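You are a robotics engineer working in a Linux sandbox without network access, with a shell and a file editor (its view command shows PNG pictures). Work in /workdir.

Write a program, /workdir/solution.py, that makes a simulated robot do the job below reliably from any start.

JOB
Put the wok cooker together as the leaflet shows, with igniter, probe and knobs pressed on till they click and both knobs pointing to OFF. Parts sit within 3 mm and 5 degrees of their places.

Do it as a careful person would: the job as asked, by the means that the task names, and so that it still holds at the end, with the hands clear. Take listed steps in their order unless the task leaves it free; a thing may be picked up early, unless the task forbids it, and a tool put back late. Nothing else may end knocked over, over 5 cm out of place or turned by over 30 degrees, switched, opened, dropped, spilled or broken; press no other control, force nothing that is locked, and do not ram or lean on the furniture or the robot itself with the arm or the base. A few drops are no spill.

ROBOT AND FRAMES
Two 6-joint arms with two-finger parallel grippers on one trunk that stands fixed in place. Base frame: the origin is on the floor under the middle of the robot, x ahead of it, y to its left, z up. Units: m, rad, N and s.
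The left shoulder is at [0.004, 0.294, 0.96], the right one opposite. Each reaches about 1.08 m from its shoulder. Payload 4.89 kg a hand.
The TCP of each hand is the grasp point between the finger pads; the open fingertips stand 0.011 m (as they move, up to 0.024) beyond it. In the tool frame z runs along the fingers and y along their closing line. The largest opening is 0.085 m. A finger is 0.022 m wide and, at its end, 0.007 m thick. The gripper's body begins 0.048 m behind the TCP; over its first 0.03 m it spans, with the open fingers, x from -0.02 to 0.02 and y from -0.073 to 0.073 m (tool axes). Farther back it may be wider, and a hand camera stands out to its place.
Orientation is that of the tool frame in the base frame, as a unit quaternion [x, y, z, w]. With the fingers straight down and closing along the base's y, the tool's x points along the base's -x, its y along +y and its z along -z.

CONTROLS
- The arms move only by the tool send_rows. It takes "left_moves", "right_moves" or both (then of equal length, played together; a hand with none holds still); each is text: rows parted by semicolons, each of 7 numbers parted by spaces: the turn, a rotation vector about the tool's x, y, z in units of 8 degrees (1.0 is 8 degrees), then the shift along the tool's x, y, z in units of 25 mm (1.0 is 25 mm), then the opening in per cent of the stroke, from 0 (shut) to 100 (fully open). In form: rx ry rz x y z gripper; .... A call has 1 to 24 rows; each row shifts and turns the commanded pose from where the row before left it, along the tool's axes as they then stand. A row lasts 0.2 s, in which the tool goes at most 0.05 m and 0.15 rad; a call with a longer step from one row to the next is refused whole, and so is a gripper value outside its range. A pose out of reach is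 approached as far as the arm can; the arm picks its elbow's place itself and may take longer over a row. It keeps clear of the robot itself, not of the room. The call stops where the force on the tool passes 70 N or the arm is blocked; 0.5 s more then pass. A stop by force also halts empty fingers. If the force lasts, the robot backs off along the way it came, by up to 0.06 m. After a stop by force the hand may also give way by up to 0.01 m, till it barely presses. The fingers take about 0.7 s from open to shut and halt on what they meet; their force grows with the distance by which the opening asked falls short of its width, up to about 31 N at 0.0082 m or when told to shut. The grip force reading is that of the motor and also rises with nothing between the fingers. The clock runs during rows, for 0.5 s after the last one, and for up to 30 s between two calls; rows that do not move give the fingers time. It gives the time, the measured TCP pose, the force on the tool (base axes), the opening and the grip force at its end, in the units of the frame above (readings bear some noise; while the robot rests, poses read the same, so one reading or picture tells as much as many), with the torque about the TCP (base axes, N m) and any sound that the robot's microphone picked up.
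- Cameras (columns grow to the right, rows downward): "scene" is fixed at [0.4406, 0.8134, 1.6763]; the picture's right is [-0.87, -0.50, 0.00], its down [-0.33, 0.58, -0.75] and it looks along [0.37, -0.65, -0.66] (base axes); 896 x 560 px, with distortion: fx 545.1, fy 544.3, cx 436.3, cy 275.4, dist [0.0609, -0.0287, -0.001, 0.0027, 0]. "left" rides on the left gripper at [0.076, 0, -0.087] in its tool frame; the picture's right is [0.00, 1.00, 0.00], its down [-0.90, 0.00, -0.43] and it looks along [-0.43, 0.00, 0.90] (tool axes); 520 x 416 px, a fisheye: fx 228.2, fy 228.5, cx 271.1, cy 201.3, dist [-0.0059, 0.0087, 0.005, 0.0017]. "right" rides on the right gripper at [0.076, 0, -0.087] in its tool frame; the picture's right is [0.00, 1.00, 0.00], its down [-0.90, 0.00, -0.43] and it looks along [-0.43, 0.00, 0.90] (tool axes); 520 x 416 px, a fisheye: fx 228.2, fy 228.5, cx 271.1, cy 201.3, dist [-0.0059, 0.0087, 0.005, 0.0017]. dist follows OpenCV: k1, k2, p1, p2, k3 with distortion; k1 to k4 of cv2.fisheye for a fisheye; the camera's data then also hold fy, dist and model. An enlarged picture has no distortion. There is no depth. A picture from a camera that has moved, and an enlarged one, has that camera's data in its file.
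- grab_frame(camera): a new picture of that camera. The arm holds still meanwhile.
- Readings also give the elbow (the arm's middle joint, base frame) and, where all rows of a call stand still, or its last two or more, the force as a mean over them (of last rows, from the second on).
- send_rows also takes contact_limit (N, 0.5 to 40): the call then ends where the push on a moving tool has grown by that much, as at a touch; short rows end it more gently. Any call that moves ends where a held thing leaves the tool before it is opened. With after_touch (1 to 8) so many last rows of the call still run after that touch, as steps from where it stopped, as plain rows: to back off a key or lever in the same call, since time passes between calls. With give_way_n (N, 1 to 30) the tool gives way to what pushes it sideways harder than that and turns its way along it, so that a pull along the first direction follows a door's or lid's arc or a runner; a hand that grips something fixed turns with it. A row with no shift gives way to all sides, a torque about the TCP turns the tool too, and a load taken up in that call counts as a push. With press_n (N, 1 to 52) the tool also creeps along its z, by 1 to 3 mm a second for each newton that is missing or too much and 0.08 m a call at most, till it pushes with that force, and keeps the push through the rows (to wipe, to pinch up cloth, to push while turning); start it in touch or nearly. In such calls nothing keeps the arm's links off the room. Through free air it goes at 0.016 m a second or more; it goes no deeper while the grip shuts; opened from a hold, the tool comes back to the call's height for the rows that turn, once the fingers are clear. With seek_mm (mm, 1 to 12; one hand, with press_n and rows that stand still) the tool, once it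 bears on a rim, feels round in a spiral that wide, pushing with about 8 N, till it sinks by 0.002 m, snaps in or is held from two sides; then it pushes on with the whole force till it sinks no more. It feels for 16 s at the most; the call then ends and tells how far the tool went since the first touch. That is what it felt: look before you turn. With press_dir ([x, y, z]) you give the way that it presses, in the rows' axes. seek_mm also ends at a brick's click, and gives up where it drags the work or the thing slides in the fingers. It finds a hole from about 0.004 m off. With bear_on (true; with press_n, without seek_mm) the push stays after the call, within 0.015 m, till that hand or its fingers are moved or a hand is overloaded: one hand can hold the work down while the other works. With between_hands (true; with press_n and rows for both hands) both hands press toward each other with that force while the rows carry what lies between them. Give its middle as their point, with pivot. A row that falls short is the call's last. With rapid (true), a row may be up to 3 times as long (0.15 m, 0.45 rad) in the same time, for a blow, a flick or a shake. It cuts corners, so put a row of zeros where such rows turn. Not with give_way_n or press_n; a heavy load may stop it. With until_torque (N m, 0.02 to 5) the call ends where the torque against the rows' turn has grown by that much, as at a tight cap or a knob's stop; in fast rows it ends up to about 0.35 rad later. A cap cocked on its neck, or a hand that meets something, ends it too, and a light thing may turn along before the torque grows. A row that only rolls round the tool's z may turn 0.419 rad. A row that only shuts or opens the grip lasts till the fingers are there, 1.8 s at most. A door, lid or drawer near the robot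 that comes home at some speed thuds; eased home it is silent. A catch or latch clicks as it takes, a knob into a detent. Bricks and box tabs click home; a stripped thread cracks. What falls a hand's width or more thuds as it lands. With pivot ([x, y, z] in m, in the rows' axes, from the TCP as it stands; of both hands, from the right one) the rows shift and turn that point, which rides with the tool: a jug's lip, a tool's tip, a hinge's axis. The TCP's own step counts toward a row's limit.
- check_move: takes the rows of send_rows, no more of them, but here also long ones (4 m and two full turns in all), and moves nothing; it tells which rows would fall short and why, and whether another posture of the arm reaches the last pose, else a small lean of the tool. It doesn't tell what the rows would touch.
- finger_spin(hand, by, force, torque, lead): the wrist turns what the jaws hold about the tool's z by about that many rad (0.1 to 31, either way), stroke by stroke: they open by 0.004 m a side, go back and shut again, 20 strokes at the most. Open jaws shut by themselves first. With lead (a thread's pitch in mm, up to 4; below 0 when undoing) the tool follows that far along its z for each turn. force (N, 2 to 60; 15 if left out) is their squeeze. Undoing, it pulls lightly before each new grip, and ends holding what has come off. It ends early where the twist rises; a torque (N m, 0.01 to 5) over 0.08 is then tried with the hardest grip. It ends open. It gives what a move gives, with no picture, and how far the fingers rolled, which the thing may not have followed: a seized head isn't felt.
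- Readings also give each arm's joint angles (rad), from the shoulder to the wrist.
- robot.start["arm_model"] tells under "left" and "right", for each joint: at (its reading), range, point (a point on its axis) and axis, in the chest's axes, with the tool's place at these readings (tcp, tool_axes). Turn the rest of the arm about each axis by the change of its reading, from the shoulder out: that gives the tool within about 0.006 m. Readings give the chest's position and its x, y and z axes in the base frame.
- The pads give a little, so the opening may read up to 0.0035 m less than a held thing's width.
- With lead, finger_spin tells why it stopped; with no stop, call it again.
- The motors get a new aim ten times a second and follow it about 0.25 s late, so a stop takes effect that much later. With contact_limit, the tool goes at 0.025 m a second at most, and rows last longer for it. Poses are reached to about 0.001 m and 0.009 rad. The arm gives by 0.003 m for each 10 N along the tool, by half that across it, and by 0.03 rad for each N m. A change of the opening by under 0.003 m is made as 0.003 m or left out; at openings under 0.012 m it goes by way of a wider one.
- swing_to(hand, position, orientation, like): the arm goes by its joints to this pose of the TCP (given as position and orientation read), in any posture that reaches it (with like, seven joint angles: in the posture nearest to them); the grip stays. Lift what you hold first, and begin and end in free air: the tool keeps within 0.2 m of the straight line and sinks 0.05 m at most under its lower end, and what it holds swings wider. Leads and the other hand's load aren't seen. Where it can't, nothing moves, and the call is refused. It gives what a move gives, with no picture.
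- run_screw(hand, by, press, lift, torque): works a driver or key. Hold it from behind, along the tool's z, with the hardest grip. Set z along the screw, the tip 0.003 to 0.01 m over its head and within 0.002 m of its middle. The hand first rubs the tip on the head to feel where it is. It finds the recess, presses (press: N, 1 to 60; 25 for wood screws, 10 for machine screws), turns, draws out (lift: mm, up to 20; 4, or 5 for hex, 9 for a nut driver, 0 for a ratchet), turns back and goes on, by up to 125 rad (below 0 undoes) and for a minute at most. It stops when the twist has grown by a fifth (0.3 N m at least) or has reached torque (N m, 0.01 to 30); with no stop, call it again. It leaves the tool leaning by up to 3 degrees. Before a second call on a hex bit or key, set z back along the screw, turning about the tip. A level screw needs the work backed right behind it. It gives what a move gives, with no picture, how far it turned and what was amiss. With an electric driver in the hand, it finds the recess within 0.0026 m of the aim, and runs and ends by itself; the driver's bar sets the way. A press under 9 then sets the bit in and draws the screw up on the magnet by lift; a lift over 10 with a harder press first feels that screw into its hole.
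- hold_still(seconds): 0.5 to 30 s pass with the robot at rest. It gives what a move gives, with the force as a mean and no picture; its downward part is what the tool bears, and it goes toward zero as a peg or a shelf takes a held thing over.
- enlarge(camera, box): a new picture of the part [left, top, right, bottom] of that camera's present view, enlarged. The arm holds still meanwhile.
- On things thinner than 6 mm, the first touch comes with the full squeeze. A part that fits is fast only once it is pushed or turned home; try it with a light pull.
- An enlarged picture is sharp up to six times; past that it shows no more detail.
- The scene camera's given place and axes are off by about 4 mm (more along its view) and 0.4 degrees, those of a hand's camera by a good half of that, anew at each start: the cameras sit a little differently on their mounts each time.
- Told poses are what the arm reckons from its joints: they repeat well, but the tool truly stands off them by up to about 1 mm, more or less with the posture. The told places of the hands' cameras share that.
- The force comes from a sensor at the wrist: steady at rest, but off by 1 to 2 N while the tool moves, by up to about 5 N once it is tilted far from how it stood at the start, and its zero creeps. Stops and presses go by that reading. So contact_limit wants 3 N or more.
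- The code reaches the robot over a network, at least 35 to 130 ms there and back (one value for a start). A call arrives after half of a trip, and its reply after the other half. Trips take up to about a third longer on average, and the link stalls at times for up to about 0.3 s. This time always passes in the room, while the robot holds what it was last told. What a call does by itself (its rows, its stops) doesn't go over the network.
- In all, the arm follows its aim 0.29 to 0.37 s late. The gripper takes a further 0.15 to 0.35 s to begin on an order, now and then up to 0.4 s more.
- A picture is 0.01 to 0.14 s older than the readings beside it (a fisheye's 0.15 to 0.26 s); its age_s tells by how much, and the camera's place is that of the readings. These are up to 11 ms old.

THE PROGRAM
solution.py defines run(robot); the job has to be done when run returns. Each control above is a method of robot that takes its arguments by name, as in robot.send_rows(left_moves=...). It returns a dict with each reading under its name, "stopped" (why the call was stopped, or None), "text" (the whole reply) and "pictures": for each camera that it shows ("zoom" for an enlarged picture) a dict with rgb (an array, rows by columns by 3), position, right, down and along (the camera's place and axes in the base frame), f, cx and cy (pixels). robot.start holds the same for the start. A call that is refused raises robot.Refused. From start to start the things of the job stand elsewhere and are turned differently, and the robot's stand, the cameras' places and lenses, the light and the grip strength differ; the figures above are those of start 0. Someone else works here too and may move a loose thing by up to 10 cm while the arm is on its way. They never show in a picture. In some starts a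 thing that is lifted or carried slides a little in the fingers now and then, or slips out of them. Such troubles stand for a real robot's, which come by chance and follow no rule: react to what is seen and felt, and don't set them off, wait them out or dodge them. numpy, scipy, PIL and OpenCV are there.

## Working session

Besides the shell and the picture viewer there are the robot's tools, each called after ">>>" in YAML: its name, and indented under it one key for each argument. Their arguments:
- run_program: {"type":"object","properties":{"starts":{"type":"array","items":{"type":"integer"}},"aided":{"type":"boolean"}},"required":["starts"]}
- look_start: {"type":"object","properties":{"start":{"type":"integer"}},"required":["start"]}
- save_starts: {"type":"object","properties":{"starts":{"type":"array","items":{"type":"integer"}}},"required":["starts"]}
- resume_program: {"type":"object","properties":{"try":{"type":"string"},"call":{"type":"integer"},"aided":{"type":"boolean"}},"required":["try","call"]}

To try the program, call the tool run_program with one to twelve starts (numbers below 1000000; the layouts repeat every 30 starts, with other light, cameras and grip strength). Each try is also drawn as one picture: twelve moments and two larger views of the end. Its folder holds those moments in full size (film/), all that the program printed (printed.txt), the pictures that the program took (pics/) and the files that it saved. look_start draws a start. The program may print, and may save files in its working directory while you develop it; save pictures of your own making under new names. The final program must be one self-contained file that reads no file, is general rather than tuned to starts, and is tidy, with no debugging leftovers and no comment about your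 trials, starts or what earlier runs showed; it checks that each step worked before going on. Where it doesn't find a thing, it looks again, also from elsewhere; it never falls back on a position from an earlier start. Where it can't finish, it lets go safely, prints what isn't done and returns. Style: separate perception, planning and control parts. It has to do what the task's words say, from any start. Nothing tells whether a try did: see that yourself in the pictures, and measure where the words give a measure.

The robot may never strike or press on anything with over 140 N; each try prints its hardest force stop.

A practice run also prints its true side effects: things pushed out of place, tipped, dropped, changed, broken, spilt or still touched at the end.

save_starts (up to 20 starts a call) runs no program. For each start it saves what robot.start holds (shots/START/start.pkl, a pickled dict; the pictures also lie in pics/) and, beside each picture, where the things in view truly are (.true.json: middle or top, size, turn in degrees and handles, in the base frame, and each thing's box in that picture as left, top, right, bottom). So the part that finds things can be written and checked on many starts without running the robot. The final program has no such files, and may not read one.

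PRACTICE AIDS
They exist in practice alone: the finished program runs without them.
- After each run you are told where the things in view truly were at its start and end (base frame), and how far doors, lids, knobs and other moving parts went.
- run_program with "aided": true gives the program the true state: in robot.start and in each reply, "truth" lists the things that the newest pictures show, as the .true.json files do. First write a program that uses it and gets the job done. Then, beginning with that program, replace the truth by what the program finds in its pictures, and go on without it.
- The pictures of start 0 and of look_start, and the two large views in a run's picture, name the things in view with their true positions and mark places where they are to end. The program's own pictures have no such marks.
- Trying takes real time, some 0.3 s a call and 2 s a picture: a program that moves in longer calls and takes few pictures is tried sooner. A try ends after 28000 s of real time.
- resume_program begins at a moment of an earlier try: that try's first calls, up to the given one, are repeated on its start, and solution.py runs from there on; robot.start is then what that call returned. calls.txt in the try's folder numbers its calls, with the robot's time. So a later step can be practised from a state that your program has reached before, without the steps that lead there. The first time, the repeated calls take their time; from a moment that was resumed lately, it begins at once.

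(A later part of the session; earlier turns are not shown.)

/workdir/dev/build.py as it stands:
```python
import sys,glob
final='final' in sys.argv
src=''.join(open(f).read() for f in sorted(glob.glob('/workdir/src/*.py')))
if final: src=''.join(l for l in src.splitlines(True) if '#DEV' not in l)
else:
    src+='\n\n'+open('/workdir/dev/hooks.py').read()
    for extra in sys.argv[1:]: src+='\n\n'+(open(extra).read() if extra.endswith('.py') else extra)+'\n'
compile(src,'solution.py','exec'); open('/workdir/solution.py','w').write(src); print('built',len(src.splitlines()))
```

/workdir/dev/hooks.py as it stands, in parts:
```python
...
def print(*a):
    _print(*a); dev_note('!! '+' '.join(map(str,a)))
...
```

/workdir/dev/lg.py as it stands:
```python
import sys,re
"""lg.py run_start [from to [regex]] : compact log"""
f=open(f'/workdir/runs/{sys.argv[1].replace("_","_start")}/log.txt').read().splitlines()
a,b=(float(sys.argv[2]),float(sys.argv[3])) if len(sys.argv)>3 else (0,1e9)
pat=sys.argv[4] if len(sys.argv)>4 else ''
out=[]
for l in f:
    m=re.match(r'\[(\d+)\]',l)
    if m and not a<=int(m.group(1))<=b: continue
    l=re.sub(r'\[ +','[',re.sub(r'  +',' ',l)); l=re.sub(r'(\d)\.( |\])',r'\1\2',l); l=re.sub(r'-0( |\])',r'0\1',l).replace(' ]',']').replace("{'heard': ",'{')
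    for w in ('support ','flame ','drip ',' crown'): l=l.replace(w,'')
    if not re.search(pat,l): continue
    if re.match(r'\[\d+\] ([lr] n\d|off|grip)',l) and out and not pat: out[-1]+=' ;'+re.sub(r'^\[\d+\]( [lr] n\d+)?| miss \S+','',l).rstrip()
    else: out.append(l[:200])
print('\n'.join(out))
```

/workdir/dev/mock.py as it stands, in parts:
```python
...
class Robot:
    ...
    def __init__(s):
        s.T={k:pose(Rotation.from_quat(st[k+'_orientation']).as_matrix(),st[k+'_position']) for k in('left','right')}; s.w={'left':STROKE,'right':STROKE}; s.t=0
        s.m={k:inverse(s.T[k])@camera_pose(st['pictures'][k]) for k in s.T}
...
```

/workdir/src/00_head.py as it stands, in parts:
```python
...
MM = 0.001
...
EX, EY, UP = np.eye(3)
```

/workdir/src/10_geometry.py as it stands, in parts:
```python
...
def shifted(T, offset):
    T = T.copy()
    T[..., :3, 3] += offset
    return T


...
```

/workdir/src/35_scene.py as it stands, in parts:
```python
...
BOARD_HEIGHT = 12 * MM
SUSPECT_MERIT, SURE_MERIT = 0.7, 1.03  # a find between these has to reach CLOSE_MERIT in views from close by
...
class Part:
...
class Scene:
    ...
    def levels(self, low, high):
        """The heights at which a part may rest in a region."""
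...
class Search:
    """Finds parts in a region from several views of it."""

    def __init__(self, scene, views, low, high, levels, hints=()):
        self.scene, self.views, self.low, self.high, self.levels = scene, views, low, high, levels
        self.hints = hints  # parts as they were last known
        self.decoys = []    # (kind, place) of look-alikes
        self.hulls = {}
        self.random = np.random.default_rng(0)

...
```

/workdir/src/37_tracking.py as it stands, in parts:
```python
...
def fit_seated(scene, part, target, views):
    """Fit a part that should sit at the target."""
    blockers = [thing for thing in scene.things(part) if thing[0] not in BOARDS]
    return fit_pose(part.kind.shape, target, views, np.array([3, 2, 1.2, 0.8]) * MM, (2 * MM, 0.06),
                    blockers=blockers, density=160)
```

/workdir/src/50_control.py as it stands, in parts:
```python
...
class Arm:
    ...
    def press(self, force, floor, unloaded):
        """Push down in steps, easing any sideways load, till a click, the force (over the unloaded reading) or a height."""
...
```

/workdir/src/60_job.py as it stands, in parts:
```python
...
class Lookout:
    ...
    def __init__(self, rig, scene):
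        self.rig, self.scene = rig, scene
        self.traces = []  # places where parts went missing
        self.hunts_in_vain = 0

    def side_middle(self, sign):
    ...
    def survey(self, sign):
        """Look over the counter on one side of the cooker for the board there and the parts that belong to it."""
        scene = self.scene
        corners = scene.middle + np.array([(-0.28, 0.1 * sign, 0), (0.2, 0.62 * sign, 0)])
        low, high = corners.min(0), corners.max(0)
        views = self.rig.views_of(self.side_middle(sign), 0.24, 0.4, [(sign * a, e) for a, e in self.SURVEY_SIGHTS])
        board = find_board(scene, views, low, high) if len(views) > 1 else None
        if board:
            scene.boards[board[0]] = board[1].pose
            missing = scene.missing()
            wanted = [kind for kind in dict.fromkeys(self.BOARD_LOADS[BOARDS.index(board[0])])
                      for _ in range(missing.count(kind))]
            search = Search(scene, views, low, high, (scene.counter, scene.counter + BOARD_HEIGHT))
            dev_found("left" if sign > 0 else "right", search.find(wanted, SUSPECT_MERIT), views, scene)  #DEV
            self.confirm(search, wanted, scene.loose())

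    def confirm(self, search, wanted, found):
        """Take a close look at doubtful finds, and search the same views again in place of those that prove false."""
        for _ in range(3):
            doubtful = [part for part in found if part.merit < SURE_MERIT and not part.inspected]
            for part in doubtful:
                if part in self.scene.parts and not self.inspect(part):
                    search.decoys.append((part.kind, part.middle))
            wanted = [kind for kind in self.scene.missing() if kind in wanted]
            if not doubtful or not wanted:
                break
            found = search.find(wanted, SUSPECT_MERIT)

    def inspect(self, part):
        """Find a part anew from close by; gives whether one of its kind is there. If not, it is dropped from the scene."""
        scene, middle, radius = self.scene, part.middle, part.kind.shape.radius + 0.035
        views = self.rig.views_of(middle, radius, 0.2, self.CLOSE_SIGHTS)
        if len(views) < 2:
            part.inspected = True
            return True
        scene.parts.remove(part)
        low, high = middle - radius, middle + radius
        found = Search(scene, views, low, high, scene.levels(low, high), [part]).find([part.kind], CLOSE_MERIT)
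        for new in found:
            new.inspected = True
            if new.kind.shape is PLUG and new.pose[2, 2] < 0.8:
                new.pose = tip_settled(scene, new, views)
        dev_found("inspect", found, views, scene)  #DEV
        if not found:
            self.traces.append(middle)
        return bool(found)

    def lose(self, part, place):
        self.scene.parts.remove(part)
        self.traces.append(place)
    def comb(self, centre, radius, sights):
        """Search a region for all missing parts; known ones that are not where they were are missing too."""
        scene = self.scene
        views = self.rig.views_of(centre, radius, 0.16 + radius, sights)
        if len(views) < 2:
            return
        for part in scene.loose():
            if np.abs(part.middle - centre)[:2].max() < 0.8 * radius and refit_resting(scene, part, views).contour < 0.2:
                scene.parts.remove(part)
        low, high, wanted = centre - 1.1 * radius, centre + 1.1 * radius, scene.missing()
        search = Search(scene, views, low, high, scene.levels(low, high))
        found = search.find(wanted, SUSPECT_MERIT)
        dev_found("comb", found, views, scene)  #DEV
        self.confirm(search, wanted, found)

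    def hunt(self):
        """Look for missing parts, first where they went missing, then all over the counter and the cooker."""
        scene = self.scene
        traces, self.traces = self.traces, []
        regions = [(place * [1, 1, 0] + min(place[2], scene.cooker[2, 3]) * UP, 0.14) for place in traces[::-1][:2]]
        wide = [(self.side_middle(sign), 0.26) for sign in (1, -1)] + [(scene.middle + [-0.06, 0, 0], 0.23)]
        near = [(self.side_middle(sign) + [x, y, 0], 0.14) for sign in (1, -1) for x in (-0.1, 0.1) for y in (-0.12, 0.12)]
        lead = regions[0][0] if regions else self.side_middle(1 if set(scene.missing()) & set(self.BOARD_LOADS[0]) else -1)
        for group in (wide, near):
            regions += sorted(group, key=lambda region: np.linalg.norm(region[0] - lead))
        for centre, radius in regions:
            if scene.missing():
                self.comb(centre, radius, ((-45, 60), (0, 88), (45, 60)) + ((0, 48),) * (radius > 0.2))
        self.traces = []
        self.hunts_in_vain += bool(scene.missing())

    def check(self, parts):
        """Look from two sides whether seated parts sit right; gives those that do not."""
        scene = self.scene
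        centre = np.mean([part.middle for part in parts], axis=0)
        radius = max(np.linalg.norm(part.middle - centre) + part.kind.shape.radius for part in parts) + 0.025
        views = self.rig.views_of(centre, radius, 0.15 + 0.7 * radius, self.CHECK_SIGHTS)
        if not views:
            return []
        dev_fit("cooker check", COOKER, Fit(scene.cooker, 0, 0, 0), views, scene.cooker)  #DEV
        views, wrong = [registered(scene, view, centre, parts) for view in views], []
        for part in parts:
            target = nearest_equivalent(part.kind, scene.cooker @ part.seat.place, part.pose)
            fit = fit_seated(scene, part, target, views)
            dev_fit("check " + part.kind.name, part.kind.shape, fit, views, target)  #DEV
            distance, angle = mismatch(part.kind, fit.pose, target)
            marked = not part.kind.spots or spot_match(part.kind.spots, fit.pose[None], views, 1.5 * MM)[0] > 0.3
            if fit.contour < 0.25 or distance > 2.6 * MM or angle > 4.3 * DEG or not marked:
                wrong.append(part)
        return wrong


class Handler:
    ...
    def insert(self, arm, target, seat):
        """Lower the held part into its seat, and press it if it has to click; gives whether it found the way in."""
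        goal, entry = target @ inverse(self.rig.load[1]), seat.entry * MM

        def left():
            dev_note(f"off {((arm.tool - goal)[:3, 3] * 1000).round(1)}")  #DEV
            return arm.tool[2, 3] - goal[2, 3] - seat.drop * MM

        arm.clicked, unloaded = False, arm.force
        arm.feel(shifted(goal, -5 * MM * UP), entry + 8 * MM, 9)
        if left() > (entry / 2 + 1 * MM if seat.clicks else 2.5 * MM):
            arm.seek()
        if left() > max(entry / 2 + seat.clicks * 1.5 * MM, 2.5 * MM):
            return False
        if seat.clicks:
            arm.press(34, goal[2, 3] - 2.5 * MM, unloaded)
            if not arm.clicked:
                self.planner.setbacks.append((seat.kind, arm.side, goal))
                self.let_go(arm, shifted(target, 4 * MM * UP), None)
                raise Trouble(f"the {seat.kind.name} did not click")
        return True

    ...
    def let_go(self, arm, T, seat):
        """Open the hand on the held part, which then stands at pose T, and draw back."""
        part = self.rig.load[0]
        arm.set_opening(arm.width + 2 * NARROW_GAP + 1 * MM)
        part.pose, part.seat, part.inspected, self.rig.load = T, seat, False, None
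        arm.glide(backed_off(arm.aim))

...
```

```bash
cd /workdir; python3 - <<'E'
s=open('src/60_job.py').read()
def rep(a,b,n=1):
    global s
    assert s.count(a)==n,(a,s.count(a)); s=s.replace(a,b)
rep('''        self.traces = []  # places where parts went missing
''','''        self.traces = []  # places where parts went missing
        self.decoys = []  # (kind, place) of look-alikes met in the present search
''')
rep('''            search = Search(scene, views, low, high, (scene.counter, scene.counter + BOARD_HEIGHT))
''','''            search = Search(scene, views, low, high, (scene.counter, scene.counter + BOARD_HEIGHT), decoys=self.decoys)
''')
rep("                    search.decoys.append((part.kind, part.middle))","                    self.decoys.append((part.kind, part.middle))")
rep("        search = Search(scene, views, low, high, scene.levels(low, high))\n","        search = Search(scene, views, low, high, scene.levels(low, high), decoys=self.decoys)\n")
rep("        traces, self.traces = self.traces, []\n","        traces, self.traces, self.decoys = self.traces, [], []\n")
rep('''        for new in found:
            new.inspected = True
''','''        if not found:
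            found = by_edges_alone(scene, part, views)
            scene.parts += found
        for new in found:
            new.inspected = True
''')
rep("distance > 2.6 * MM or","distance > (4 if part.seat.clicks else 2.6) * MM or")
rep("arm.press(34, goal[2, 3] - 2.5 * MM, unloaded)","arm.press(34, min(goal[2, 3] - 2.5 * MM, arm.tool[2, 3] - 3.5 * MM), unloaded)")
rep("self.let_go(arm, shifted(target, 4 * MM * UP), None)","self.let_go(arm, shifted(target, 2 * MM * UP), None)")
open('src/60_job.py','w').write(s)

s=open('src/35_scene.py').read()
rep('''    def __init__(self, scene, views, low, high, levels, hints=()):''','''    def __init__(self, scene, views, low, high, levels, hints=(), decoys=()):''')
rep('''        self.hints = hints  # parts as they were last known
        self.decoys = []    # (kind, place) of look-alikes
''','''        self.hints = hints    # parts as they were last known
        self.decoys = decoys  # (kind, place) of look-alikes
''')
open('src/35_scene.py','w').write(s)

s=open('src/37_tracking.py').read()
s=s.rstrip('\n')+'''


def by_edges_alone(scene, part, views):
    """The part, in a list, if its outline shows where it was last known; its colour may blend with the ground."""
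    fit = fit_seated(scene, part, part.pose, views)
    return [Part(part.kind, fit.pose, merit=SURE_MERIT)] * int(fit.contour > 0.55)


'''
open('src/37_tracking.py','w').write(s)
E
python3 dev/build.py; python3 dev/mock.py 4; tail -c 300 src/37_tracking.py; head -3 src/40_planning.py
```

```text
built 2392
Trouble: the igniter did not shift.
Trouble: the igniter did not shift.
Trouble: the igniter did not shift.
Trouble: the igniter did not shift.
Trouble: the igniter did not shift.
Trouble: the igniter did not shift.
Trouble: the igniter did not shift.
Trouble: the igniter did not shift.
Trouble: the igniter did not shift.
Trouble: the igniter did not shift.
Trouble: the igniter did not shift.
Trouble: the igniter did not shift.
Trouble: the igniter did not shift.
Not done: igniter, drip bowl, brass crown, grey crown, flame cap, flame ring, support finger, support finger, support finger, support finger, knob, knob.
clock 310 real 91 cpu 92
=160)


def by_edges_alone(scene, part, views):
    """The part, in a list, if its outline shows where it was last known; its colour may blend with the ground."""
    fit = fit_seated(scene, part, part.pose, views)
    return [Part(part.kind, fit.pose, merit=SURE_MERIT)] * int(fit.contour > 0.55)


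# ======================================================================================
# Planning: reach, clearance, paths, viewpoints and grips
# ======================================================================================
```

```bash
cd /workdir; python3 - <<'E'
s=open('src/60_job.py').read()
def rep(a,b,n=1):
    global s
    assert s.count(a)==n,(a,s.count(a)); s=s.replace(a,b)
rep("not self.inspect(part):\n                    self.decoys","not self.inspect(part, doubted=True):\n                    self.decoys")
rep("    def inspect(self, part):","    def inspect(self, part, doubted=False):")
rep('''        if not found:
            found = by_edges_alone(scene, part, views)
            scene.parts += found
''','''        if not found and not doubted:  # its colour may blend with the ground, yet its outline still show
            fit = fit_seated(scene, part, part.pose, views)
            found = [Part(part.kind, fit.pose)] if fit.contour > 0.55 else []
            scene.parts += found
''')
open('src/60_job.py','w').write(s)
s=open('src/37_tracking.py').read()
s=s[:s.index('def by_edges_alone')]
open('src/37_tracking.py','w').write(s)
E
python3 dev/build.py; python3 dev/mock.py 1
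```

```text
built 2387
The cooker is assembled.
clock 395 real 5 cpu 6
```

>>> run_program:
  starts: [6,10,11,12,15,16,18,20]
  aided: true

```text
start 6: the program ran to its end; ended at 657 s after 334 calls; force stops 0; side effects: none; picture: runs/014_start6/film.png
truly, at the start (base frame, m): wok cooker body middle [0.815, 0.185, 0.945], turned -90.0 degrees; drip bowl middle [0.756, 0.599, 0.92], turned -88.0 degrees; large grey crown middle [0.804, 0.43, 0.922], turned 108.0 degrees; small brass crown middle [0.657, 0.44, 0.923], turned -54.0 degrees; black flame ring middle [0.708, -0.045, 0.918], turned -93.0 degrees; black flame cap middle [0.588, -0.061, 0.913], turned -62.0 degrees; wok support finger middle [0.86, -0.31, 0.91], turned -110.0 degrees; wok support finger middle [0.73, -0.255, 0.944], turned 79.0 degrees; wok support finger middle [0.678, -0.238, 0.944], turned -90.0 degrees; wok support finger middle [0.632, -0.209, 0.944], turned 80.0 degrees; white igniter middle [0.614, 0.345, 0.907], turned -177.0 degrees; copper flame probe middle [0.606, 0.367, 0.907], turned -35.0 degrees; black gas knob middle [0.794, -0.206, 0.924], turned -65.0 degrees; black gas knob middle [0.711, -0.158, 0.924], turned 165.0 degrees; small drying board middle [0.705, -0.135, 0.906], turned -90.0 degrees
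truly, at the end (base frame, m): wok cooker body middle [0.815, 0.185, 0.945], turned -90.0 degrees; drip bowl middle [0.831, 0.185, 0.97], turned -114.0 degrees; large grey crown middle [0.831, 0.185, 0.984], turned 59.0 degrees; small brass crown middle [0.831, 0.184, 0.99], turned -124.0 degrees; black flame ring middle [0.831, 0.185, 0.994], turned -105.0 degrees; black flame cap middle [0.832, 0.184, 1.002], turned 4.0 degrees; wok support finger middle [0.765, 0.118, 0.994], turned -135.0 degrees; wok support finger middle [0.765, 0.252, 0.994], turned 135.0 degrees; wok support finger middle [0.897, 0.251, 0.994], turned 45.0 degrees; wok support finger middle [0.897, 0.118, 0.994], turned -45.0 degrees; white igniter middle [0.831, 0.214, 0.993], turned 158.0 degrees; copper flame probe middle [0.831, 0.156, 0.993], turned -155.0 degrees; black gas knob middle [0.679, 0.145, 0.974], turned -90.0 degrees; black gas knob middle [0.679, 0.225, 0.974], turned -90.0 degrees
truly, parts that move: left pan cupboard door turns from 0 (shut) to 94 (open) degrees: 0 at the start, 0 to 0 on the way, 0 at the end; right pan cupboard door turns from 0 (shut) to 94 (open) degrees: 0 at the start, 0 to 0 on the way, 0 at the end; top drawer unit drawer slides from 0 (shut) to 475 (open) mm: 0 at the start, 0 to 0 on the way, 0 at the end
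The cooker is assembled.
clock 657 real 1053 cpu 41

start 10: the program ran to its end; ended at 534 s after 267 calls; force stops 0; side effects: none; picture: runs/014_start10/film.png
truly, at the start (base frame, m): wok cooker body middle [0.865, 0.085, 0.945], turned -90.0 degrees; drip bowl middle [0.878, 0.537, 0.92], turned 42.0 degrees; large grey crown middle [0.827, 0.318, 0.922], turned 141.0 degrees; small brass crown middle [0.657, 0.295, 0.923], turned -153.0 degrees; black flame ring middle [0.843, -0.148, 0.918], turned 81.0 degrees; black flame cap middle [0.683, -0.232, 0.92], turned -90.0 degrees; wok support finger middle [0.691, -0.437, 0.909], turned -22.0 degrees; wok support finger middle [0.887, -0.449, 0.922], turned 118.0 degrees; wok support finger middle [0.695, -0.079, 0.944], turned 13.0 degrees; wok support finger middle [0.661, -0.312, 0.944], turned -104.0 degrees; white igniter middle [0.654, 0.376, 0.919], turned 33.0 degrees; copper flame probe middle [0.707, 0.371, 0.919], turned -160.0 degrees; black gas knob middle [0.856, -0.285, 0.924], turned 80.0 degrees; black gas knob middle [0.678, -0.162, 0.924], turned -90.0 degrees; small drying board middle [0.755, -0.235, 0.906], turned -90.0 degrees
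truly, at the end (base frame, m): wok cooker body middle [0.865, 0.085, 0.945], turned -90.0 degrees; drip bowl middle [0.882, 0.085, 0.97], turned 42.0 degrees; large grey crown middle [0.881, 0.085, 0.984], turned -175.0 degrees; small brass crown middle [0.88, 0.085, 0.99], turned 151.0 degrees; black flame ring middle [0.88, 0.085, 0.994], turned 82.0 degrees; black flame cap middle [0.88, 0.084, 1.002], turned -84.0 degrees; wok support finger middle [0.815, 0.151, 0.994], turned 135.0 degrees; wok support finger middle [0.815, 0.018, 0.994], turned -135.0 degrees; wok support finger middle [0.947, 0.018, 0.994], turned -45.0 degrees; wok support finger middle [0.947, 0.152, 0.994], turned 45.0 degrees; white igniter middle [0.881, 0.114, 0.993], turned 81.0 degrees; copper flame probe middle [0.881, 0.057, 0.993], turned -163.0 degrees; black gas knob middle [0.729, 0.125, 0.974], turned -90.0 degrees; black gas knob middle [0.729, 0.045, 0.974], turned -91.0 degrees
truly, parts that move: left pan cupboard door turns from 0 (shut) to 94 (open) degrees: 0 at the start, 0 to 0 on the way, 0 at the end; top drawer unit drawer slides from 0 (shut) to 475 (open) mm: 0 at the start, 0 to 0 on the way, 0 at the end; right pan cupboard door turns from 0 (shut) to 94 (open) degrees: 0 at the start, 0 to 0 on the way, 0 at the end
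The cooker is assembled.
clock 534 real 907 cpu 34

start 11: the program ran to its end; ended at 654 s after 328 calls; force stops 0; side effects: none; picture: runs/014_start11/film.png
truly, at the start (base frame, m): wok cooker body middle [0.778, 0.183, 0.945], turned 93.0 degrees; drip bowl middle [0.742, 0.595, 0.92], turned -90.0 degrees; large grey crown middle [0.768, 0.407, 0.922], turned -90.0 degrees; small brass crown middle [0.591, 0.601, 0.919], turned -29.0 degrees; black flame ring middle [0.741, -0.037, 0.918], turned -90.0 degrees; black flame cap middle [0.644, -0.153, 0.92], turned -65.0 degrees; wok support finger middle [0.783, -0.364, 0.909], turned 167.0 degrees; wok support finger middle [0.732, -0.238, 0.944], turned -90.0 degrees; wok support finger middle [0.679, -0.271, 0.944], turned -70.0 degrees; wok support finger middle [0.612, -0.274, 0.944], turned -70.0 degrees; white igniter middle [0.658, 0.404, 0.919], turned 13.0 degrees; copper flame probe middle [0.833, 0.485, 0.919], turned 104.0 degrees; black gas knob middle [0.589, -0.047, 0.919], turned -109.0 degrees; black gas knob middle [0.734, -0.156, 0.924], turned -29.0 degrees
truly, at the end (base frame, m): wok cooker body middle [0.778, 0.183, 0.945], turned 93.0 degrees; drip bowl middle [0.762, 0.182, 0.97], turned -128.0 degrees; large grey crown middle [0.761, 0.183, 0.984], turned -135.0 degrees; small brass crown middle [0.762, 0.183, 0.99], turned -96.0 degrees; black flame ring middle [0.762, 0.183, 0.994], turned -98.0 degrees; black flame cap middle [0.761, 0.184, 1.002], turned -84.0 degrees; wok support finger middle [0.693, 0.245, 0.994], turned 138.0 degrees; wok support finger middle [0.699, 0.113, 0.994], turned -132.0 degrees; wok support finger middle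 [0.825, 0.253, 0.994], turned 48.0 degrees; wok support finger middle [0.832, 0.119, 0.994], turned -41.0 degrees; white igniter middle [0.764, 0.154, 0.993], turned -99.0 degrees; copper flame probe middle [0.761, 0.211, 0.993], turned -172.0 degrees; black gas knob middle [0.912, 0.23, 0.974], turned 92.0 degrees; black gas knob middle [0.916, 0.15, 0.974], turned 91.0 degrees; large drying board middle [0.72, 0.512, 0.906], turned -90.0 degrees
truly, parts that move: left pan cupboard door turns from 0 (shut) to 94 (open) degrees: 0 at the start, 0 to 0 on the way, 0 at the end; top drawer unit drawer slides from 0 (shut) to 475 (open) mm: 0 at the start, 0 to 0 on the way, 0 at the end; right pan cupboard door turns from 0 (shut) to 94 (open) degrees: 0 at the start, 0 to 0 on the way, 0 at the end
Trouble: the grey crown is not as it was seen.
Trouble: the knob did not click.
The cooker is assembled.
clock 654 real 1106 cpu 34

start 12: the program ran to its end; ended at 514 s after 258 calls; force stops 0; side effects: none; picture: runs/014_start12/film.png
truly, at the start (base frame, m): wok cooker body middle [0.765, 0.185, 0.945], turned -90.0 degrees; drip bowl middle [0.692, 0.595, 0.92], turned -90.0 degrees; large grey crown middle [0.748, 0.403, 0.922], turned 145.0 degrees; small brass crown middle [0.633, 0.366, 0.923], turned -6.0 degrees; black flame ring middle [0.711, -0.074, 0.918], turned -90.0 degrees; black flame cap middle [0.582, -0.3, 0.92], turned 91.0 degrees; wok support finger middle [0.773, -0.21, 0.944], turned 173.0 degrees; wok support finger middle [0.682, -0.238, 0.944], turned -90.0 degrees; wok support finger middle [0.643, -0.287, 0.944], turned 85.0 degrees; wok support finger middle [0.567, -0.21, 0.944], turned 89.0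 degrees; white igniter middle [0.572, 0.604, 0.919], turned -143.0 degrees; copper flame probe middle [0.618, 0.455, 0.919], turned -74.0 degrees; black gas knob middle [0.561, 0.046, 0.92], turned 112.0 degrees; black gas knob middle [0.557, -0.07, 0.924], turned 39.0 degrees
truly, at the end (base frame, m): wok cooker body middle [0.765, 0.185, 0.945], turned -90.0 degrees; drip bowl middle [0.781, 0.185, 0.97], turned -121.0 degrees; large grey crown middle [0.781, 0.184, 0.984], turned 90.0 degrees; small brass crown middle [0.78, 0.185, 0.99], turned -92.0 degrees; black flame ring middle [0.781, 0.184, 0.994], turned -101.0 degrees; black flame cap middle [0.78, 0.184, 1.002], turned 38.0 degrees; wok support finger middle [0.714, 0.118, 0.994], turned -135.0 degrees; wok support finger middle [0.848, 0.252, 0.994], turned 45.0 degrees; wok support finger middle [0.714, 0.251, 0.994], turned 135.0 degrees; wok support finger middle [0.847, 0.119, 0.994], turned -45.0 degrees; white igniter middle [0.781, 0.213, 0.993], turned 177.0 degrees; copper flame probe middle [0.781, 0.156, 0.993], turned 179.0 degrees; black gas knob middle [0.629, 0.225, 0.974], turned -90.0 degrees; black gas knob middle [0.629, 0.145, 0.974], turned -90.0 degrees; large drying board middle [0.67, 0.512, 0.906], turned -90.0 degrees
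truly, parts that move: top drawer unit drawer slides from 0 (shut) to 475 (open) mm: 0 at the start, 0 to 0 on the way, 0 at the end; right pan cupboard door turns from 0 (shut) to 94 (open) degrees: 0 at the start, 0 to 0 on the way, 0 at the end
The cooker is assembled.
clock 514 real 848 cpu 28

start 15: the program ran to its end; ended at 484 s after 253 calls; force stops 0; side effects: none; picture: runs/014_start15/film.png
truly, at the start (base frame, m): wok cooker body middle [0.765, 0.235, 0.945], turned -90.0 degrees; drip bowl middle [0.738, 0.656, 0.92], turned -71.0 degrees; large grey crown middle [0.718, 0.457, 0.922], turned -90.0 degrees; small brass crown middle [0.557, 0.405, 0.923], turned -142.0 degrees; black flame ring middle [0.706, -0.002, 0.918], turned -93.0 degrees; black flame cap middle [0.593, -0.09, 0.92], turned -93.0 degrees; wok support finger middle [0.745, -0.144, 0.944], turned -48.0 degrees; wok support finger middle [0.665, -0.216, 0.944], turned -94.0 degrees; wok support finger middle [0.631, -0.198, 0.944], turned -93.0 degrees; wok support finger middle [0.577, -0.195, 0.944], turned -93.0 degrees; white igniter middle [0.569, 0.672, 0.919], turned -164.0 degrees; copper flame probe middle [0.634, 0.427, 0.919], turned 141.0 degrees; black gas knob middle [0.559, 0.056, 0.92], turned 25.0 degrees; black gas knob middle [0.592, -0.02, 0.924], turned -93.0 degrees
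truly, at the end (base frame, m): wok cooker body middle [0.765, 0.235, 0.945], turned -90.0 degrees; drip bowl middle [0.782, 0.235, 0.97], turned -102.0 degrees; large grey crown middle [0.782, 0.236, 0.984], turned -153.0 degrees; small brass crown middle [0.781, 0.235, 0.99], turned 155.0 degrees; black flame ring middle [0.782, 0.235, 0.994], turned -105.0 degrees; black flame cap middle [0.78, 0.235, 1.002], turned -2.0 degrees; wok support finger middle [0.714, 0.168, 0.994], turned -135.0 degrees; wok support finger middle [0.715, 0.302, 0.994], turned 135.0 degrees; wok support finger middle [0.848, 0.169, 0.994], turned -45.0 degrees; wok support finger middle [0.848, 0.301, 0.994], turned 45.0 degrees; white igniter middle [0.781, 0.263, 0.993], turned 169.0 degrees; copper flame probe middle [0.781, 0.206, 0.993], turned -165.0 degrees; black gas knob middle [0.629, 0.195, 0.974], turned -91.0 degrees; black gas knob middle [0.629, 0.275, 0.974], turned -90.0 degrees; large drying board middle [0.67, 0.562, 0.906], turned -90.0 degrees
truly, parts that move: left pan cupboard door turns from 0 (shut) to 94 (open) degrees: 0 at the start, 0 to 0 on the way, 0 at the end; top drawer unit drawer slides from 0 (shut) to 475 (open) mm: 0 at the start, 0 to 0 on the way, 0 at the end; right pan cupboard door turns from 0 (shut) to 94 (open) degrees: 0 at the start, 0 to 0 on the way, 0 at the end
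The cooker is assembled.
clock 484 real 875 cpu 32

start 16: the program ran to its end; ended at 480 s after 258 calls; force stops 0; side effects: none; picture: runs/014_start16/film.png
truly, at the start (base frame, m): wok cooker body middle [0.765, 0.085, 0.945], turned -90.0 degrees; drip bowl middle [0.728, 0.487, 0.92], turned 85.0 degrees; large grey crown middle [0.73, 0.304, 0.922], turned -91.0 degrees; small brass crown middle [0.564, 0.326, 0.923], turned -54.0 degrees; black flame ring middle [0.714, -0.122, 0.918], turned -98.0 degrees; black flame cap middle [0.666, -0.252, 0.92], turned 71.0 degrees; wok support finger middle [0.72, -0.387, 0.944], turned -93.0 degrees; wok support finger middle [0.751, -0.292, 0.944], turned 164.0 degrees; wok support finger middle [0.579, -0.286, 0.944], turned -37.0 degrees; wok support finger middle [0.584, -0.386, 0.944], turned -101.0 degrees; white igniter middle [0.535, 0.499, 0.907], turned 31.0 degrees; copper flame probe middle [0.646, 0.354, 0.919], turned -64.0 degrees; black gas knob middle [0.556, -0.076, 0.924], turned -62.0 degrees; black gas knob middle [0.541, -0.161, 0.921], turned 131.0 degrees; small drying board middle [0.655, -0.235, 0.906], turned -90.0 degrees
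truly, at the end (base frame, m): wok cooker body middle [0.765, 0.085, 0.945], turned -90.0 degrees; drip bowl middle [0.782, 0.085, 0.97], turned 57.0 degrees; large grey crown middle [0.781, 0.084, 0.984], turned -138.0 degrees; small brass crown middle [0.781, 0.085, 0.99], turned -105.0 degrees; black flame ring middle [0.781, 0.084, 0.994], turned -93.0 degrees; black flame cap middle [0.78, 0.085, 1.002], turned 108.0 degrees; wok support finger middle [0.714, 0.019, 0.994], turned -135.0 degrees; wok support finger middle [0.715, 0.151, 0.994], turned 135.0 degrees; wok support finger middle [0.848, 0.152, 0.994], turned 45.0 degrees; wok support finger middle [0.847, 0.018, 0.994], turned -45.0 degrees; white igniter middle [0.781, 0.113, 0.993], turned -110.0 degrees; copper flame probe middle [0.781, 0.056, 0.993], turned -179.0 degrees; black gas knob middle [0.629, 0.045, 0.974], turned -90.0 degrees; black gas knob middle [0.629, 0.125, 0.974], turned -90.0 degrees; large drying board middle [0.684, 0.41, 0.906], turned -91.0 degrees
truly, parts that move: left pan cupboard door turns from 0 (shut) to 94 (open) degrees: 0 at the start, 0 to 0 on the way, 0 at the end; top drawer unit drawer slides from 0 (shut) to 475 (open) mm: 0 at the start, 0 to 0 on the way, 0 at the end; right pan cupboard door turns from 0 (shut) to 94 (open) degrees: 0 at the start, 0 to 0 on the way, 0 at the end
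The cooker is assembled.
clock 480 real 836 cpu 29

start 18: the program ran to its end; ended at 694 s after 344 calls; force stops 0; side effects: none; picture: runs/014_start18/film.png
truly, at the start (base frame, m): wok cooker body middle [0.865, 0.035, 0.945], turned -90.0 degrees; drip bowl middle [0.892, 0.481, 0.92], turned -78.0 degrees; large grey crown middle [0.879, 0.244, 0.922], turned 6.0 degrees; small brass crown middle [0.697, 0.438, 0.923], turned 81.0 degrees; black flame ring middle [0.791, -0.187, 0.918], turned -90.0 degrees; black flame cap middle [0.689, -0.309, 0.92], turned 103.0 degrees; wok support finger middle [0.803, -0.402, 0.944], turned 71.0 degrees; wok support finger middle [0.672, -0.366, 0.944], turned -7.0 degrees; wok support finger middle [0.816, -0.284, 0.944], turned -180.0 degrees; wok support finger middle [0.747, -0.484, 0.909], turned -138.0 degrees; white igniter middle [0.752, 0.211, 0.919], turned 81.0 degrees; copper flame probe middle [0.733, 0.273, 0.919], turned 163.0 degrees; black gas knob middle [0.678, -0.142, 0.924], turned -90.0 degrees; black gas knob middle [0.686, -0.203, 0.924], turned -143.0 degrees; small drying board middle [0.755, -0.285, 0.906], turned -90.0 degrees
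truly, at the end (base frame, m): wok cooker body middle [0.865, 0.035, 0.945], turned -90.0 degrees; drip bowl middle [0.881, 0.035, 0.97], turned -109.0 degrees; large grey crown middle [0.881, 0.035, 0.984], turned -7.0 degrees; small brass crown middle [0.881, 0.035, 0.99], turned 13.0 degrees; black flame ring middle [0.88, 0.035, 0.994], turned -54.0 degrees; black flame cap middle [0.881, 0.035, 1.002], turned 110.0 degrees; wok support finger middle [0.814, 0.101, 0.994], turned 135.0 degrees; wok support finger middle [0.948, 0.101, 0.994], turned 46.0 degrees; wok support finger middle [0.947, -0.032, 0.994], turned -45.0 degrees; wok support finger middle [0.815, -0.032, 0.994], turned -135.0 degrees; white igniter middle [0.881, 0.063, 0.993], turned 113.0 degrees; copper flame probe middle [0.881, 0.006, 0.993], turned 147.0 degrees; black gas knob middle [0.729, -0.005, 0.974], turned -90.0 degrees; black gas knob middle [0.729, 0.075, 0.974], turned -91.0 degrees
truly, parts that move: top drawer unit drawer slides from 0 (shut) to 475 (open) mm: 0 at the start, 0 to 0 on the way, 0 at the end; right pan cupboard door turns from 0 (shut) to 94 (open) degrees: 0 at the start, 0 to 0 on the way, 0 at the end
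Trouble: the igniter is not as it was seen.
Trouble: the left arm stopped on its way: stopped in row 6 (left hand): the held thing left the tool; the commanded pose is now the measured one.
The cooker is assembled.
clock 694 real 1108 cpu 44

start 20: the program ran to its end; ended at 610 s after 300 calls; force stops 0; side effects: none; picture: runs/014_start20/film.png
truly, at the start (base frame, m): wok cooker body middle [0.915, 0.085, 0.945], turned -90.0 degrees; drip bowl middle [0.898, 0.509, 0.92], turned 52.0 degrees; large grey crown middle [0.854, 0.309, 0.922], turned -90.0 degrees; small brass crown middle [0.753, 0.254, 0.923], turned -104.0 degrees; black flame ring middle [0.856, -0.196, 0.918], turned 105.0 degrees; black flame cap middle [0.731, -0.234, 0.92], turned -90.0 degrees; wok support finger middle [0.963, -0.38, 0.922], turned 177.0 degrees; wok support finger middle [0.852, -0.415, 0.944], turned 78.0 degrees; wok support finger middle [0.787, -0.384, 0.944], turned -78.0 degrees; wok support finger middle [0.72, -0.369, 0.944], turned -98.0 degrees; white igniter middle [0.724, 0.304, 0.919], turned -7.0 degrees; copper flame probe middle [0.71, 0.488, 0.919], turned -77.0 degrees; black gas knob middle [0.726, -0.094, 0.924], turned -90.0 degrees; black gas knob middle [0.726, -0.164, 0.924], turned -90.0 degrees; small drying board middle [0.803, -0.237, 0.906], turned -90.0 degrees
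truly, at the end (base frame, m): wok cooker body middle [0.915, 0.085, 0.945], turned -90.0 degrees; drip bowl middle [0.931, 0.084, 0.97], turned 32.0 degrees; large grey crown middle [0.931, 0.085, 0.984], turned -137.0 degrees; small brass crown middle [0.932, 0.085, 0.99], turned -155.0 degrees; black flame ring middle [0.932, 0.085, 0.994], turned 115.0 degrees; black flame cap middle [0.932, 0.085, 1.002], turned -112.0 degrees; wok support finger middle [0.864, 0.018, 0.994], turned -135.0 degrees; wok support finger middle [0.865, 0.151, 0.994], turned 135.0 degrees; wok support finger middle [0.997, 0.018, 0.994], turned -45.0 degrees; wok support finger middle [0.998, 0.151, 0.994], turned 45.0 degrees; white igniter middle [0.931, 0.113, 0.993], turned 98.0 degrees; copper flame probe middle [0.931, 0.056, 0.994], turned 179.0 degrees; black gas knob middle [0.779, 0.125, 0.974], turned -90.0 degrees; black gas knob middle [0.779, 0.045, 0.974], turned -90.0 degrees
truly, parts that move: left pan cupboard door turns from 0 (shut) to 94 (open) degrees: 0 at the start, 0 to 0 on the way, 0 at the end; top drawer unit drawer slides from 0 (shut) to 475 (open) mm: 0 at the start, 0 to 0 on the way, 0 at the end; right pan cupboard door turns from 0 (shut) to 94 (open) degrees: 0 at the start, 0 to 0 on the way, 0 at the end
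Trouble: the left arm stopped on its way: stopped in row 4 (left hand): the held thing left the tool; the commanded pose is now the measured one.
Trouble: the left arm stopped on its way: stopped in row 4 (left hand): the held thing left the tool; the commanded pose is now the measured one.
The cooker is assembled.
clock 610 real 1025 cpu 34
```

```bash
cd /workdir; cat > dev/presses.py <<'E'
import re,sys,glob
for r in sys.argv[1:]:
  for fn in sorted(glob.glob(f'/workdir/runs/{r}*/log.txt')):
    tag=fn.split('/')[-2].replace('start','')[1:]; cur=None; out=[]
    for l in open(fn):
        m=re.search(r'== (\S+ ?\S*) .*tilt (\S+) gap \d+ grip (\d+)',l)
        if m:
            if cur and 'P' in cur: out.append(cur)
            cur=f'{m.group(1).split()[0][:3]} {m.group(2)} g{m.group(3)}:'
        if cur is None: continue
        m=re.search(r'off \[.* (\S+)\s*\]',l)
        if m and 'press' not in l and 'touch' not in l: cur+=f' {m.group(1)}'
        if 'seek' in l: cur+=' seek'
        m=re.search(r'off press \[(.*)\] z(\S+)',l)
        if m: f=[int(float(x)) for x in m.group(1).split()]; cur+=f' P{f[2]}({int((f[0]**2+f[1]**2)**.5)})'
        if 'snap' in l or "'click" in l: cur+='*'
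        if 'pop' in l: cur+='POP'
    if cur and 'P' in cur: out.append(cur)
    for c in out:
        P=[int(x) for x in re.findall(r'P(-?\d+)',c)]
        if '*' not in c or 'seek' in c or max(P or [0])>21 or 'POP' in c: print(tag,c)
E
python3 dev/presses.py 014; python3 dev/lg.py 014_11 480 660 | cut -c1-420; python3 dev/lg.py 014_20 0 200 'probe'
```

```text
14_11 ign 45/45 g14: 11.4 seek 1.9 P8(1) P10(1) P14(2)* P16(1)
14_11 kno 24/24 g7: 11.9 seek 0.9 P6(1) P10(2) P11(1) P14(1) P18(1) P21(2) P23(2) P25(1) P29(3)
14_11 kno 36/36 g56: 2. 2. P7(2) P10(3) P13(0) P16(1) P20(1) P21(1)* P23(2)
14_12 ign 45/45 g15: 9.9 seek -1.5 P13(6)* P17(2)
14_20 ign 45/45 g14: 11.9 seek 0.9 P7(1) P11(1)* P11(2)
14_6 ign 45/45 g15: 10.5 seek 0.8 P14(8)* P15(5)
[480] #225 pick finger: c0.64 s0.61 n194 mv[0.1 1.6 0.7] tn[0 0 0] | [-1.1 -1.8 0.4] t0 ; grip 12.0 reads 12.0
[495] #232 held finger: c0.61 s0.62 n116 mv[0 0 0.2] tn[0.3 0 0] | [0.7 -1.3 0.2] t0
[495] #233 assembly: c0.95 s0.74 n89 mv[1.8 -1.3 -0.2] tn[0 0 0.1] | [-2.2 -0.4 1.1] t0 ; 9 F[0 0 -2] w12.0 touch ; off [-0.5 0.6 7.2] ; seek F[0 0 -1] w12.0 sank ; off [-0.8 0.8 0.9]
[510] #241 cooker check: c0.00 s0.00 n0 mv[0 0 0] tn[0 0 0] | [-0.5 -1.7 0.9] t0
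[510] #242 check finger: c0.65 s0.66 n452 mv[0.2 -0.3 0.3] tn[0.4 0.1 0.7] | [0 -0.7 0.7] t0
[510] #243 check finger: c0.71 s0.61 n458 mv[0.4 -1 0] tn[-0.2 -0.3 0.5] | [0 -0.9 1.2] t0
[510] #244 check finger: c0.64 s0.64 n419 mv[0.7 0.3 0.8] tn[0.2 -0.3 0.4] | [-0.4 -1 0.4] t0
[510] #245 check finger: c0.67 s0.62 n497 mv[0.3 -0.5 0.7] tn[0.2 0.1 -0.3] | [0.8 -1.3 0.4] t0
[518] #249 inspect: knob 1.42 [0.589 -0.045 0.919] t28
[518] == knob left cost 0.5 tilt 17/12 gap 7 grip 3
[527] #252 pick knob: c0.44 s0.43 n304 mv[0.7 1.2 0.3] tn[-0.5 -0.7 -0.7] | [-1 -2.9 -0.2] t28 ; grip 13.7 reads 14.1
[544] #259 held knob: c0.85 s0.75 n204 mv[3 0.1 -3] tn[-0.4 2.6 0.6] | [-0.9 -1.8 1.6] t0
[544] #260 assembly: c0.62 s0.74 n42 mv[1.2 -0.5 0] tn[0 0 0] | [-1.6 -1.2 0.9] t0 ; 9 F[0 -1 2] w14.1 touch ; off [0.2 0.4 2] ; off [0.2 0.4 2] ; off press [0 1 7] z3.8 ; F[-1 0 9] w14.1 ; off press [0 0 9] z3.7 ; F[0 0 12] w14.1 ; off press [0 0 12] z3.6 ; F[0 0 15] w14.1 ; off press [0 1 16] z3.4 ; F[2 0 16] w14.1 {'snap'} ; off press [2 1 17] z3.1
[561] == knob left cost 0.5 tilt 24/24 gap 7 grip 7
[566] #272 pick knob: c0.58 s0.54 n304 mv[0 1.7 0.2] tn[0 0 1.1] | [-0.4 -2.2 0.5] t0 ; grip 13.7 reads 14.1
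[580] #278 held knob: c0.79 s0.71 n203 mv[2.7 0 -0.4] tn[-0.7 2 0.3] | [-1.6 -1.5 1] t0
[580] #279 assembly: c0.73 s0.72 n68 mv[0.8 -0.5 1.1] tn[0 0 0] | [-1.3 -1.2 -0.2] t0 ; 9 F[0 -1 1] w14.1 touch ; off [0.1 -0.1 11.9] ; seek F[1 -1 2] w14.1 sank ; off [0.8 0.1 0.9] ; F[0 0 6] w14.1 ; off press [1 0 6] z3.0 ; F[-2 -1 10] w14.1 ; off press [-2 0 10] z2.9 ; F[0 0 11] w14.1 ; off press [0 1 11] z2.8 ; F[0 0 14] w14.1 ; off press [0 1 14] z2.7 ; F[0 0 18] w14.1 ; off press [1 1 18] z2.7 ; F[-3 0 21] w14.
[603] !! Trouble: the knob did not click.
[603] == knob left cost 1.5 tilt 36/36 gap 7 grip 56
[607] #296 pick knob: c0.37 s0.37 n294 mv[-1 -0.2 -1] tn[0 0.2 1.2] | [0.7 -1.1 0.1] t0 ; grip 35.4 reads 36.5
[617] #302 held knob: c0.78 s0.72 n209 mv[0 -0.7 0.5] tn[2.7 0 -0.2] | [1 -0.9 -0.2] t0
[617] #303 assembly: c0.78 s0.81 n117 mv[0.2 0.5 1] tn[0 0 -0.2] | [-0.6 -2.2 -0.1] t0 ; 9 F[0 -2 3] w36.5 touch ; off [0.1 -0.8 2] ; off [0.1 -0.8 2] ; F[1 -4 8] w36.5 ; off press [2 -2 7] z4.0 ; F[-2 -4 10] w36.5 ; off press [-1 -3 10] z3.9 ; F[0 -2 13] w36.5 ; off press [0 0 13] z3.8 ; F[0 -3 17] w36.5 ; off press [0 -1 16] z3.8 ; F[-1 -3 20] w36.5 ; off press [0 -1 20] z3.7 ; F[0 -3 22] w36.5 ; off press [0 -1 21
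[643] #318 cooker check: c0.00 s0.00 n0 mv[0 0 0] tn[0 0 0] | [-0.5 -1.7 0.9] t0
[643] #319 check knob: c0.63 s0.57 n662 mv[0.9 -0.1 -1.2] tn[-1 -0.2 -1] | [-0.3 -1.7 2.3] t0
[643] #320 check knob: c0.63 s0.56 n673 mv[0.5 0.2 -1] tn[0.3 -1 0.6] | [0.2 -1.9 2.1] t0
[649] #323 cooker check: c0.00 s0.00 n0 mv[0 0 0] tn[0 0 0] | [-0.5 -1.7 0.9] t0
[649] #324 check finger: c0.66 s0.67 n451 mv[-0.3 -0.1 0.1] tn[-0.2 0.3 0] | [0.5 -0.9 0.9] t0
[649] #325 check finger: c0.73 s0.64 n456 mv[0.7 -1.4 -0.3] tn[0 0.2 0.5] | [-0.3 -0.5 1.4] t0
[649] #326 check finger: c0.62 s0.62 n413 mv[0.8 1.2 -0.1] tn[1.5 1.2 0.5] | [-0.4 -1.9 1.2] t0
[649] #327 check finger: c0.70 s0.65 n497 mv[0.3 0.1 0.4] tn[0.3 0.1 -0.4] | [0.8 -1.9 0.7] t0
[654] !! The cooker is assembled.
[55] #15 left: igniter 1.56 [0.726 0.304 0.918] t90 | 1.52 [0.754 0.253 0.921] t0 | 1.25 [0.855 0.309 0.921] t0 | probe 1.20 [0.712 0.488 0.917] t90 | bowl 1.12 [0.899 0.509 0.919] t0
[77] #23 inspect: probe 1.37 [0.71 0.488 0.918] t90
[111] == probe left cost 1.5 tilt 45/45 gap 7 grip 15
[115] #43 pick probe: c0.49 s0.43 n141 mv[-0.2 -2.8 0.2] tn[0 0 -0.1] | [-0.2 2.7 1.1] t90
[129] #49 held probe: c0.69 s0.64 n87 mv[0.5 0.1 2.3] tn[-0.2 1.1 0.1] | [-1.6 -0.1 1.2] t0
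[149] #64 check probe: c0.82 s0.73 n287 mv[-0.1 -0.1 1.1] tn[-0.1 -0.9 0.2] | [0.3 0.6 1.1] t1
```

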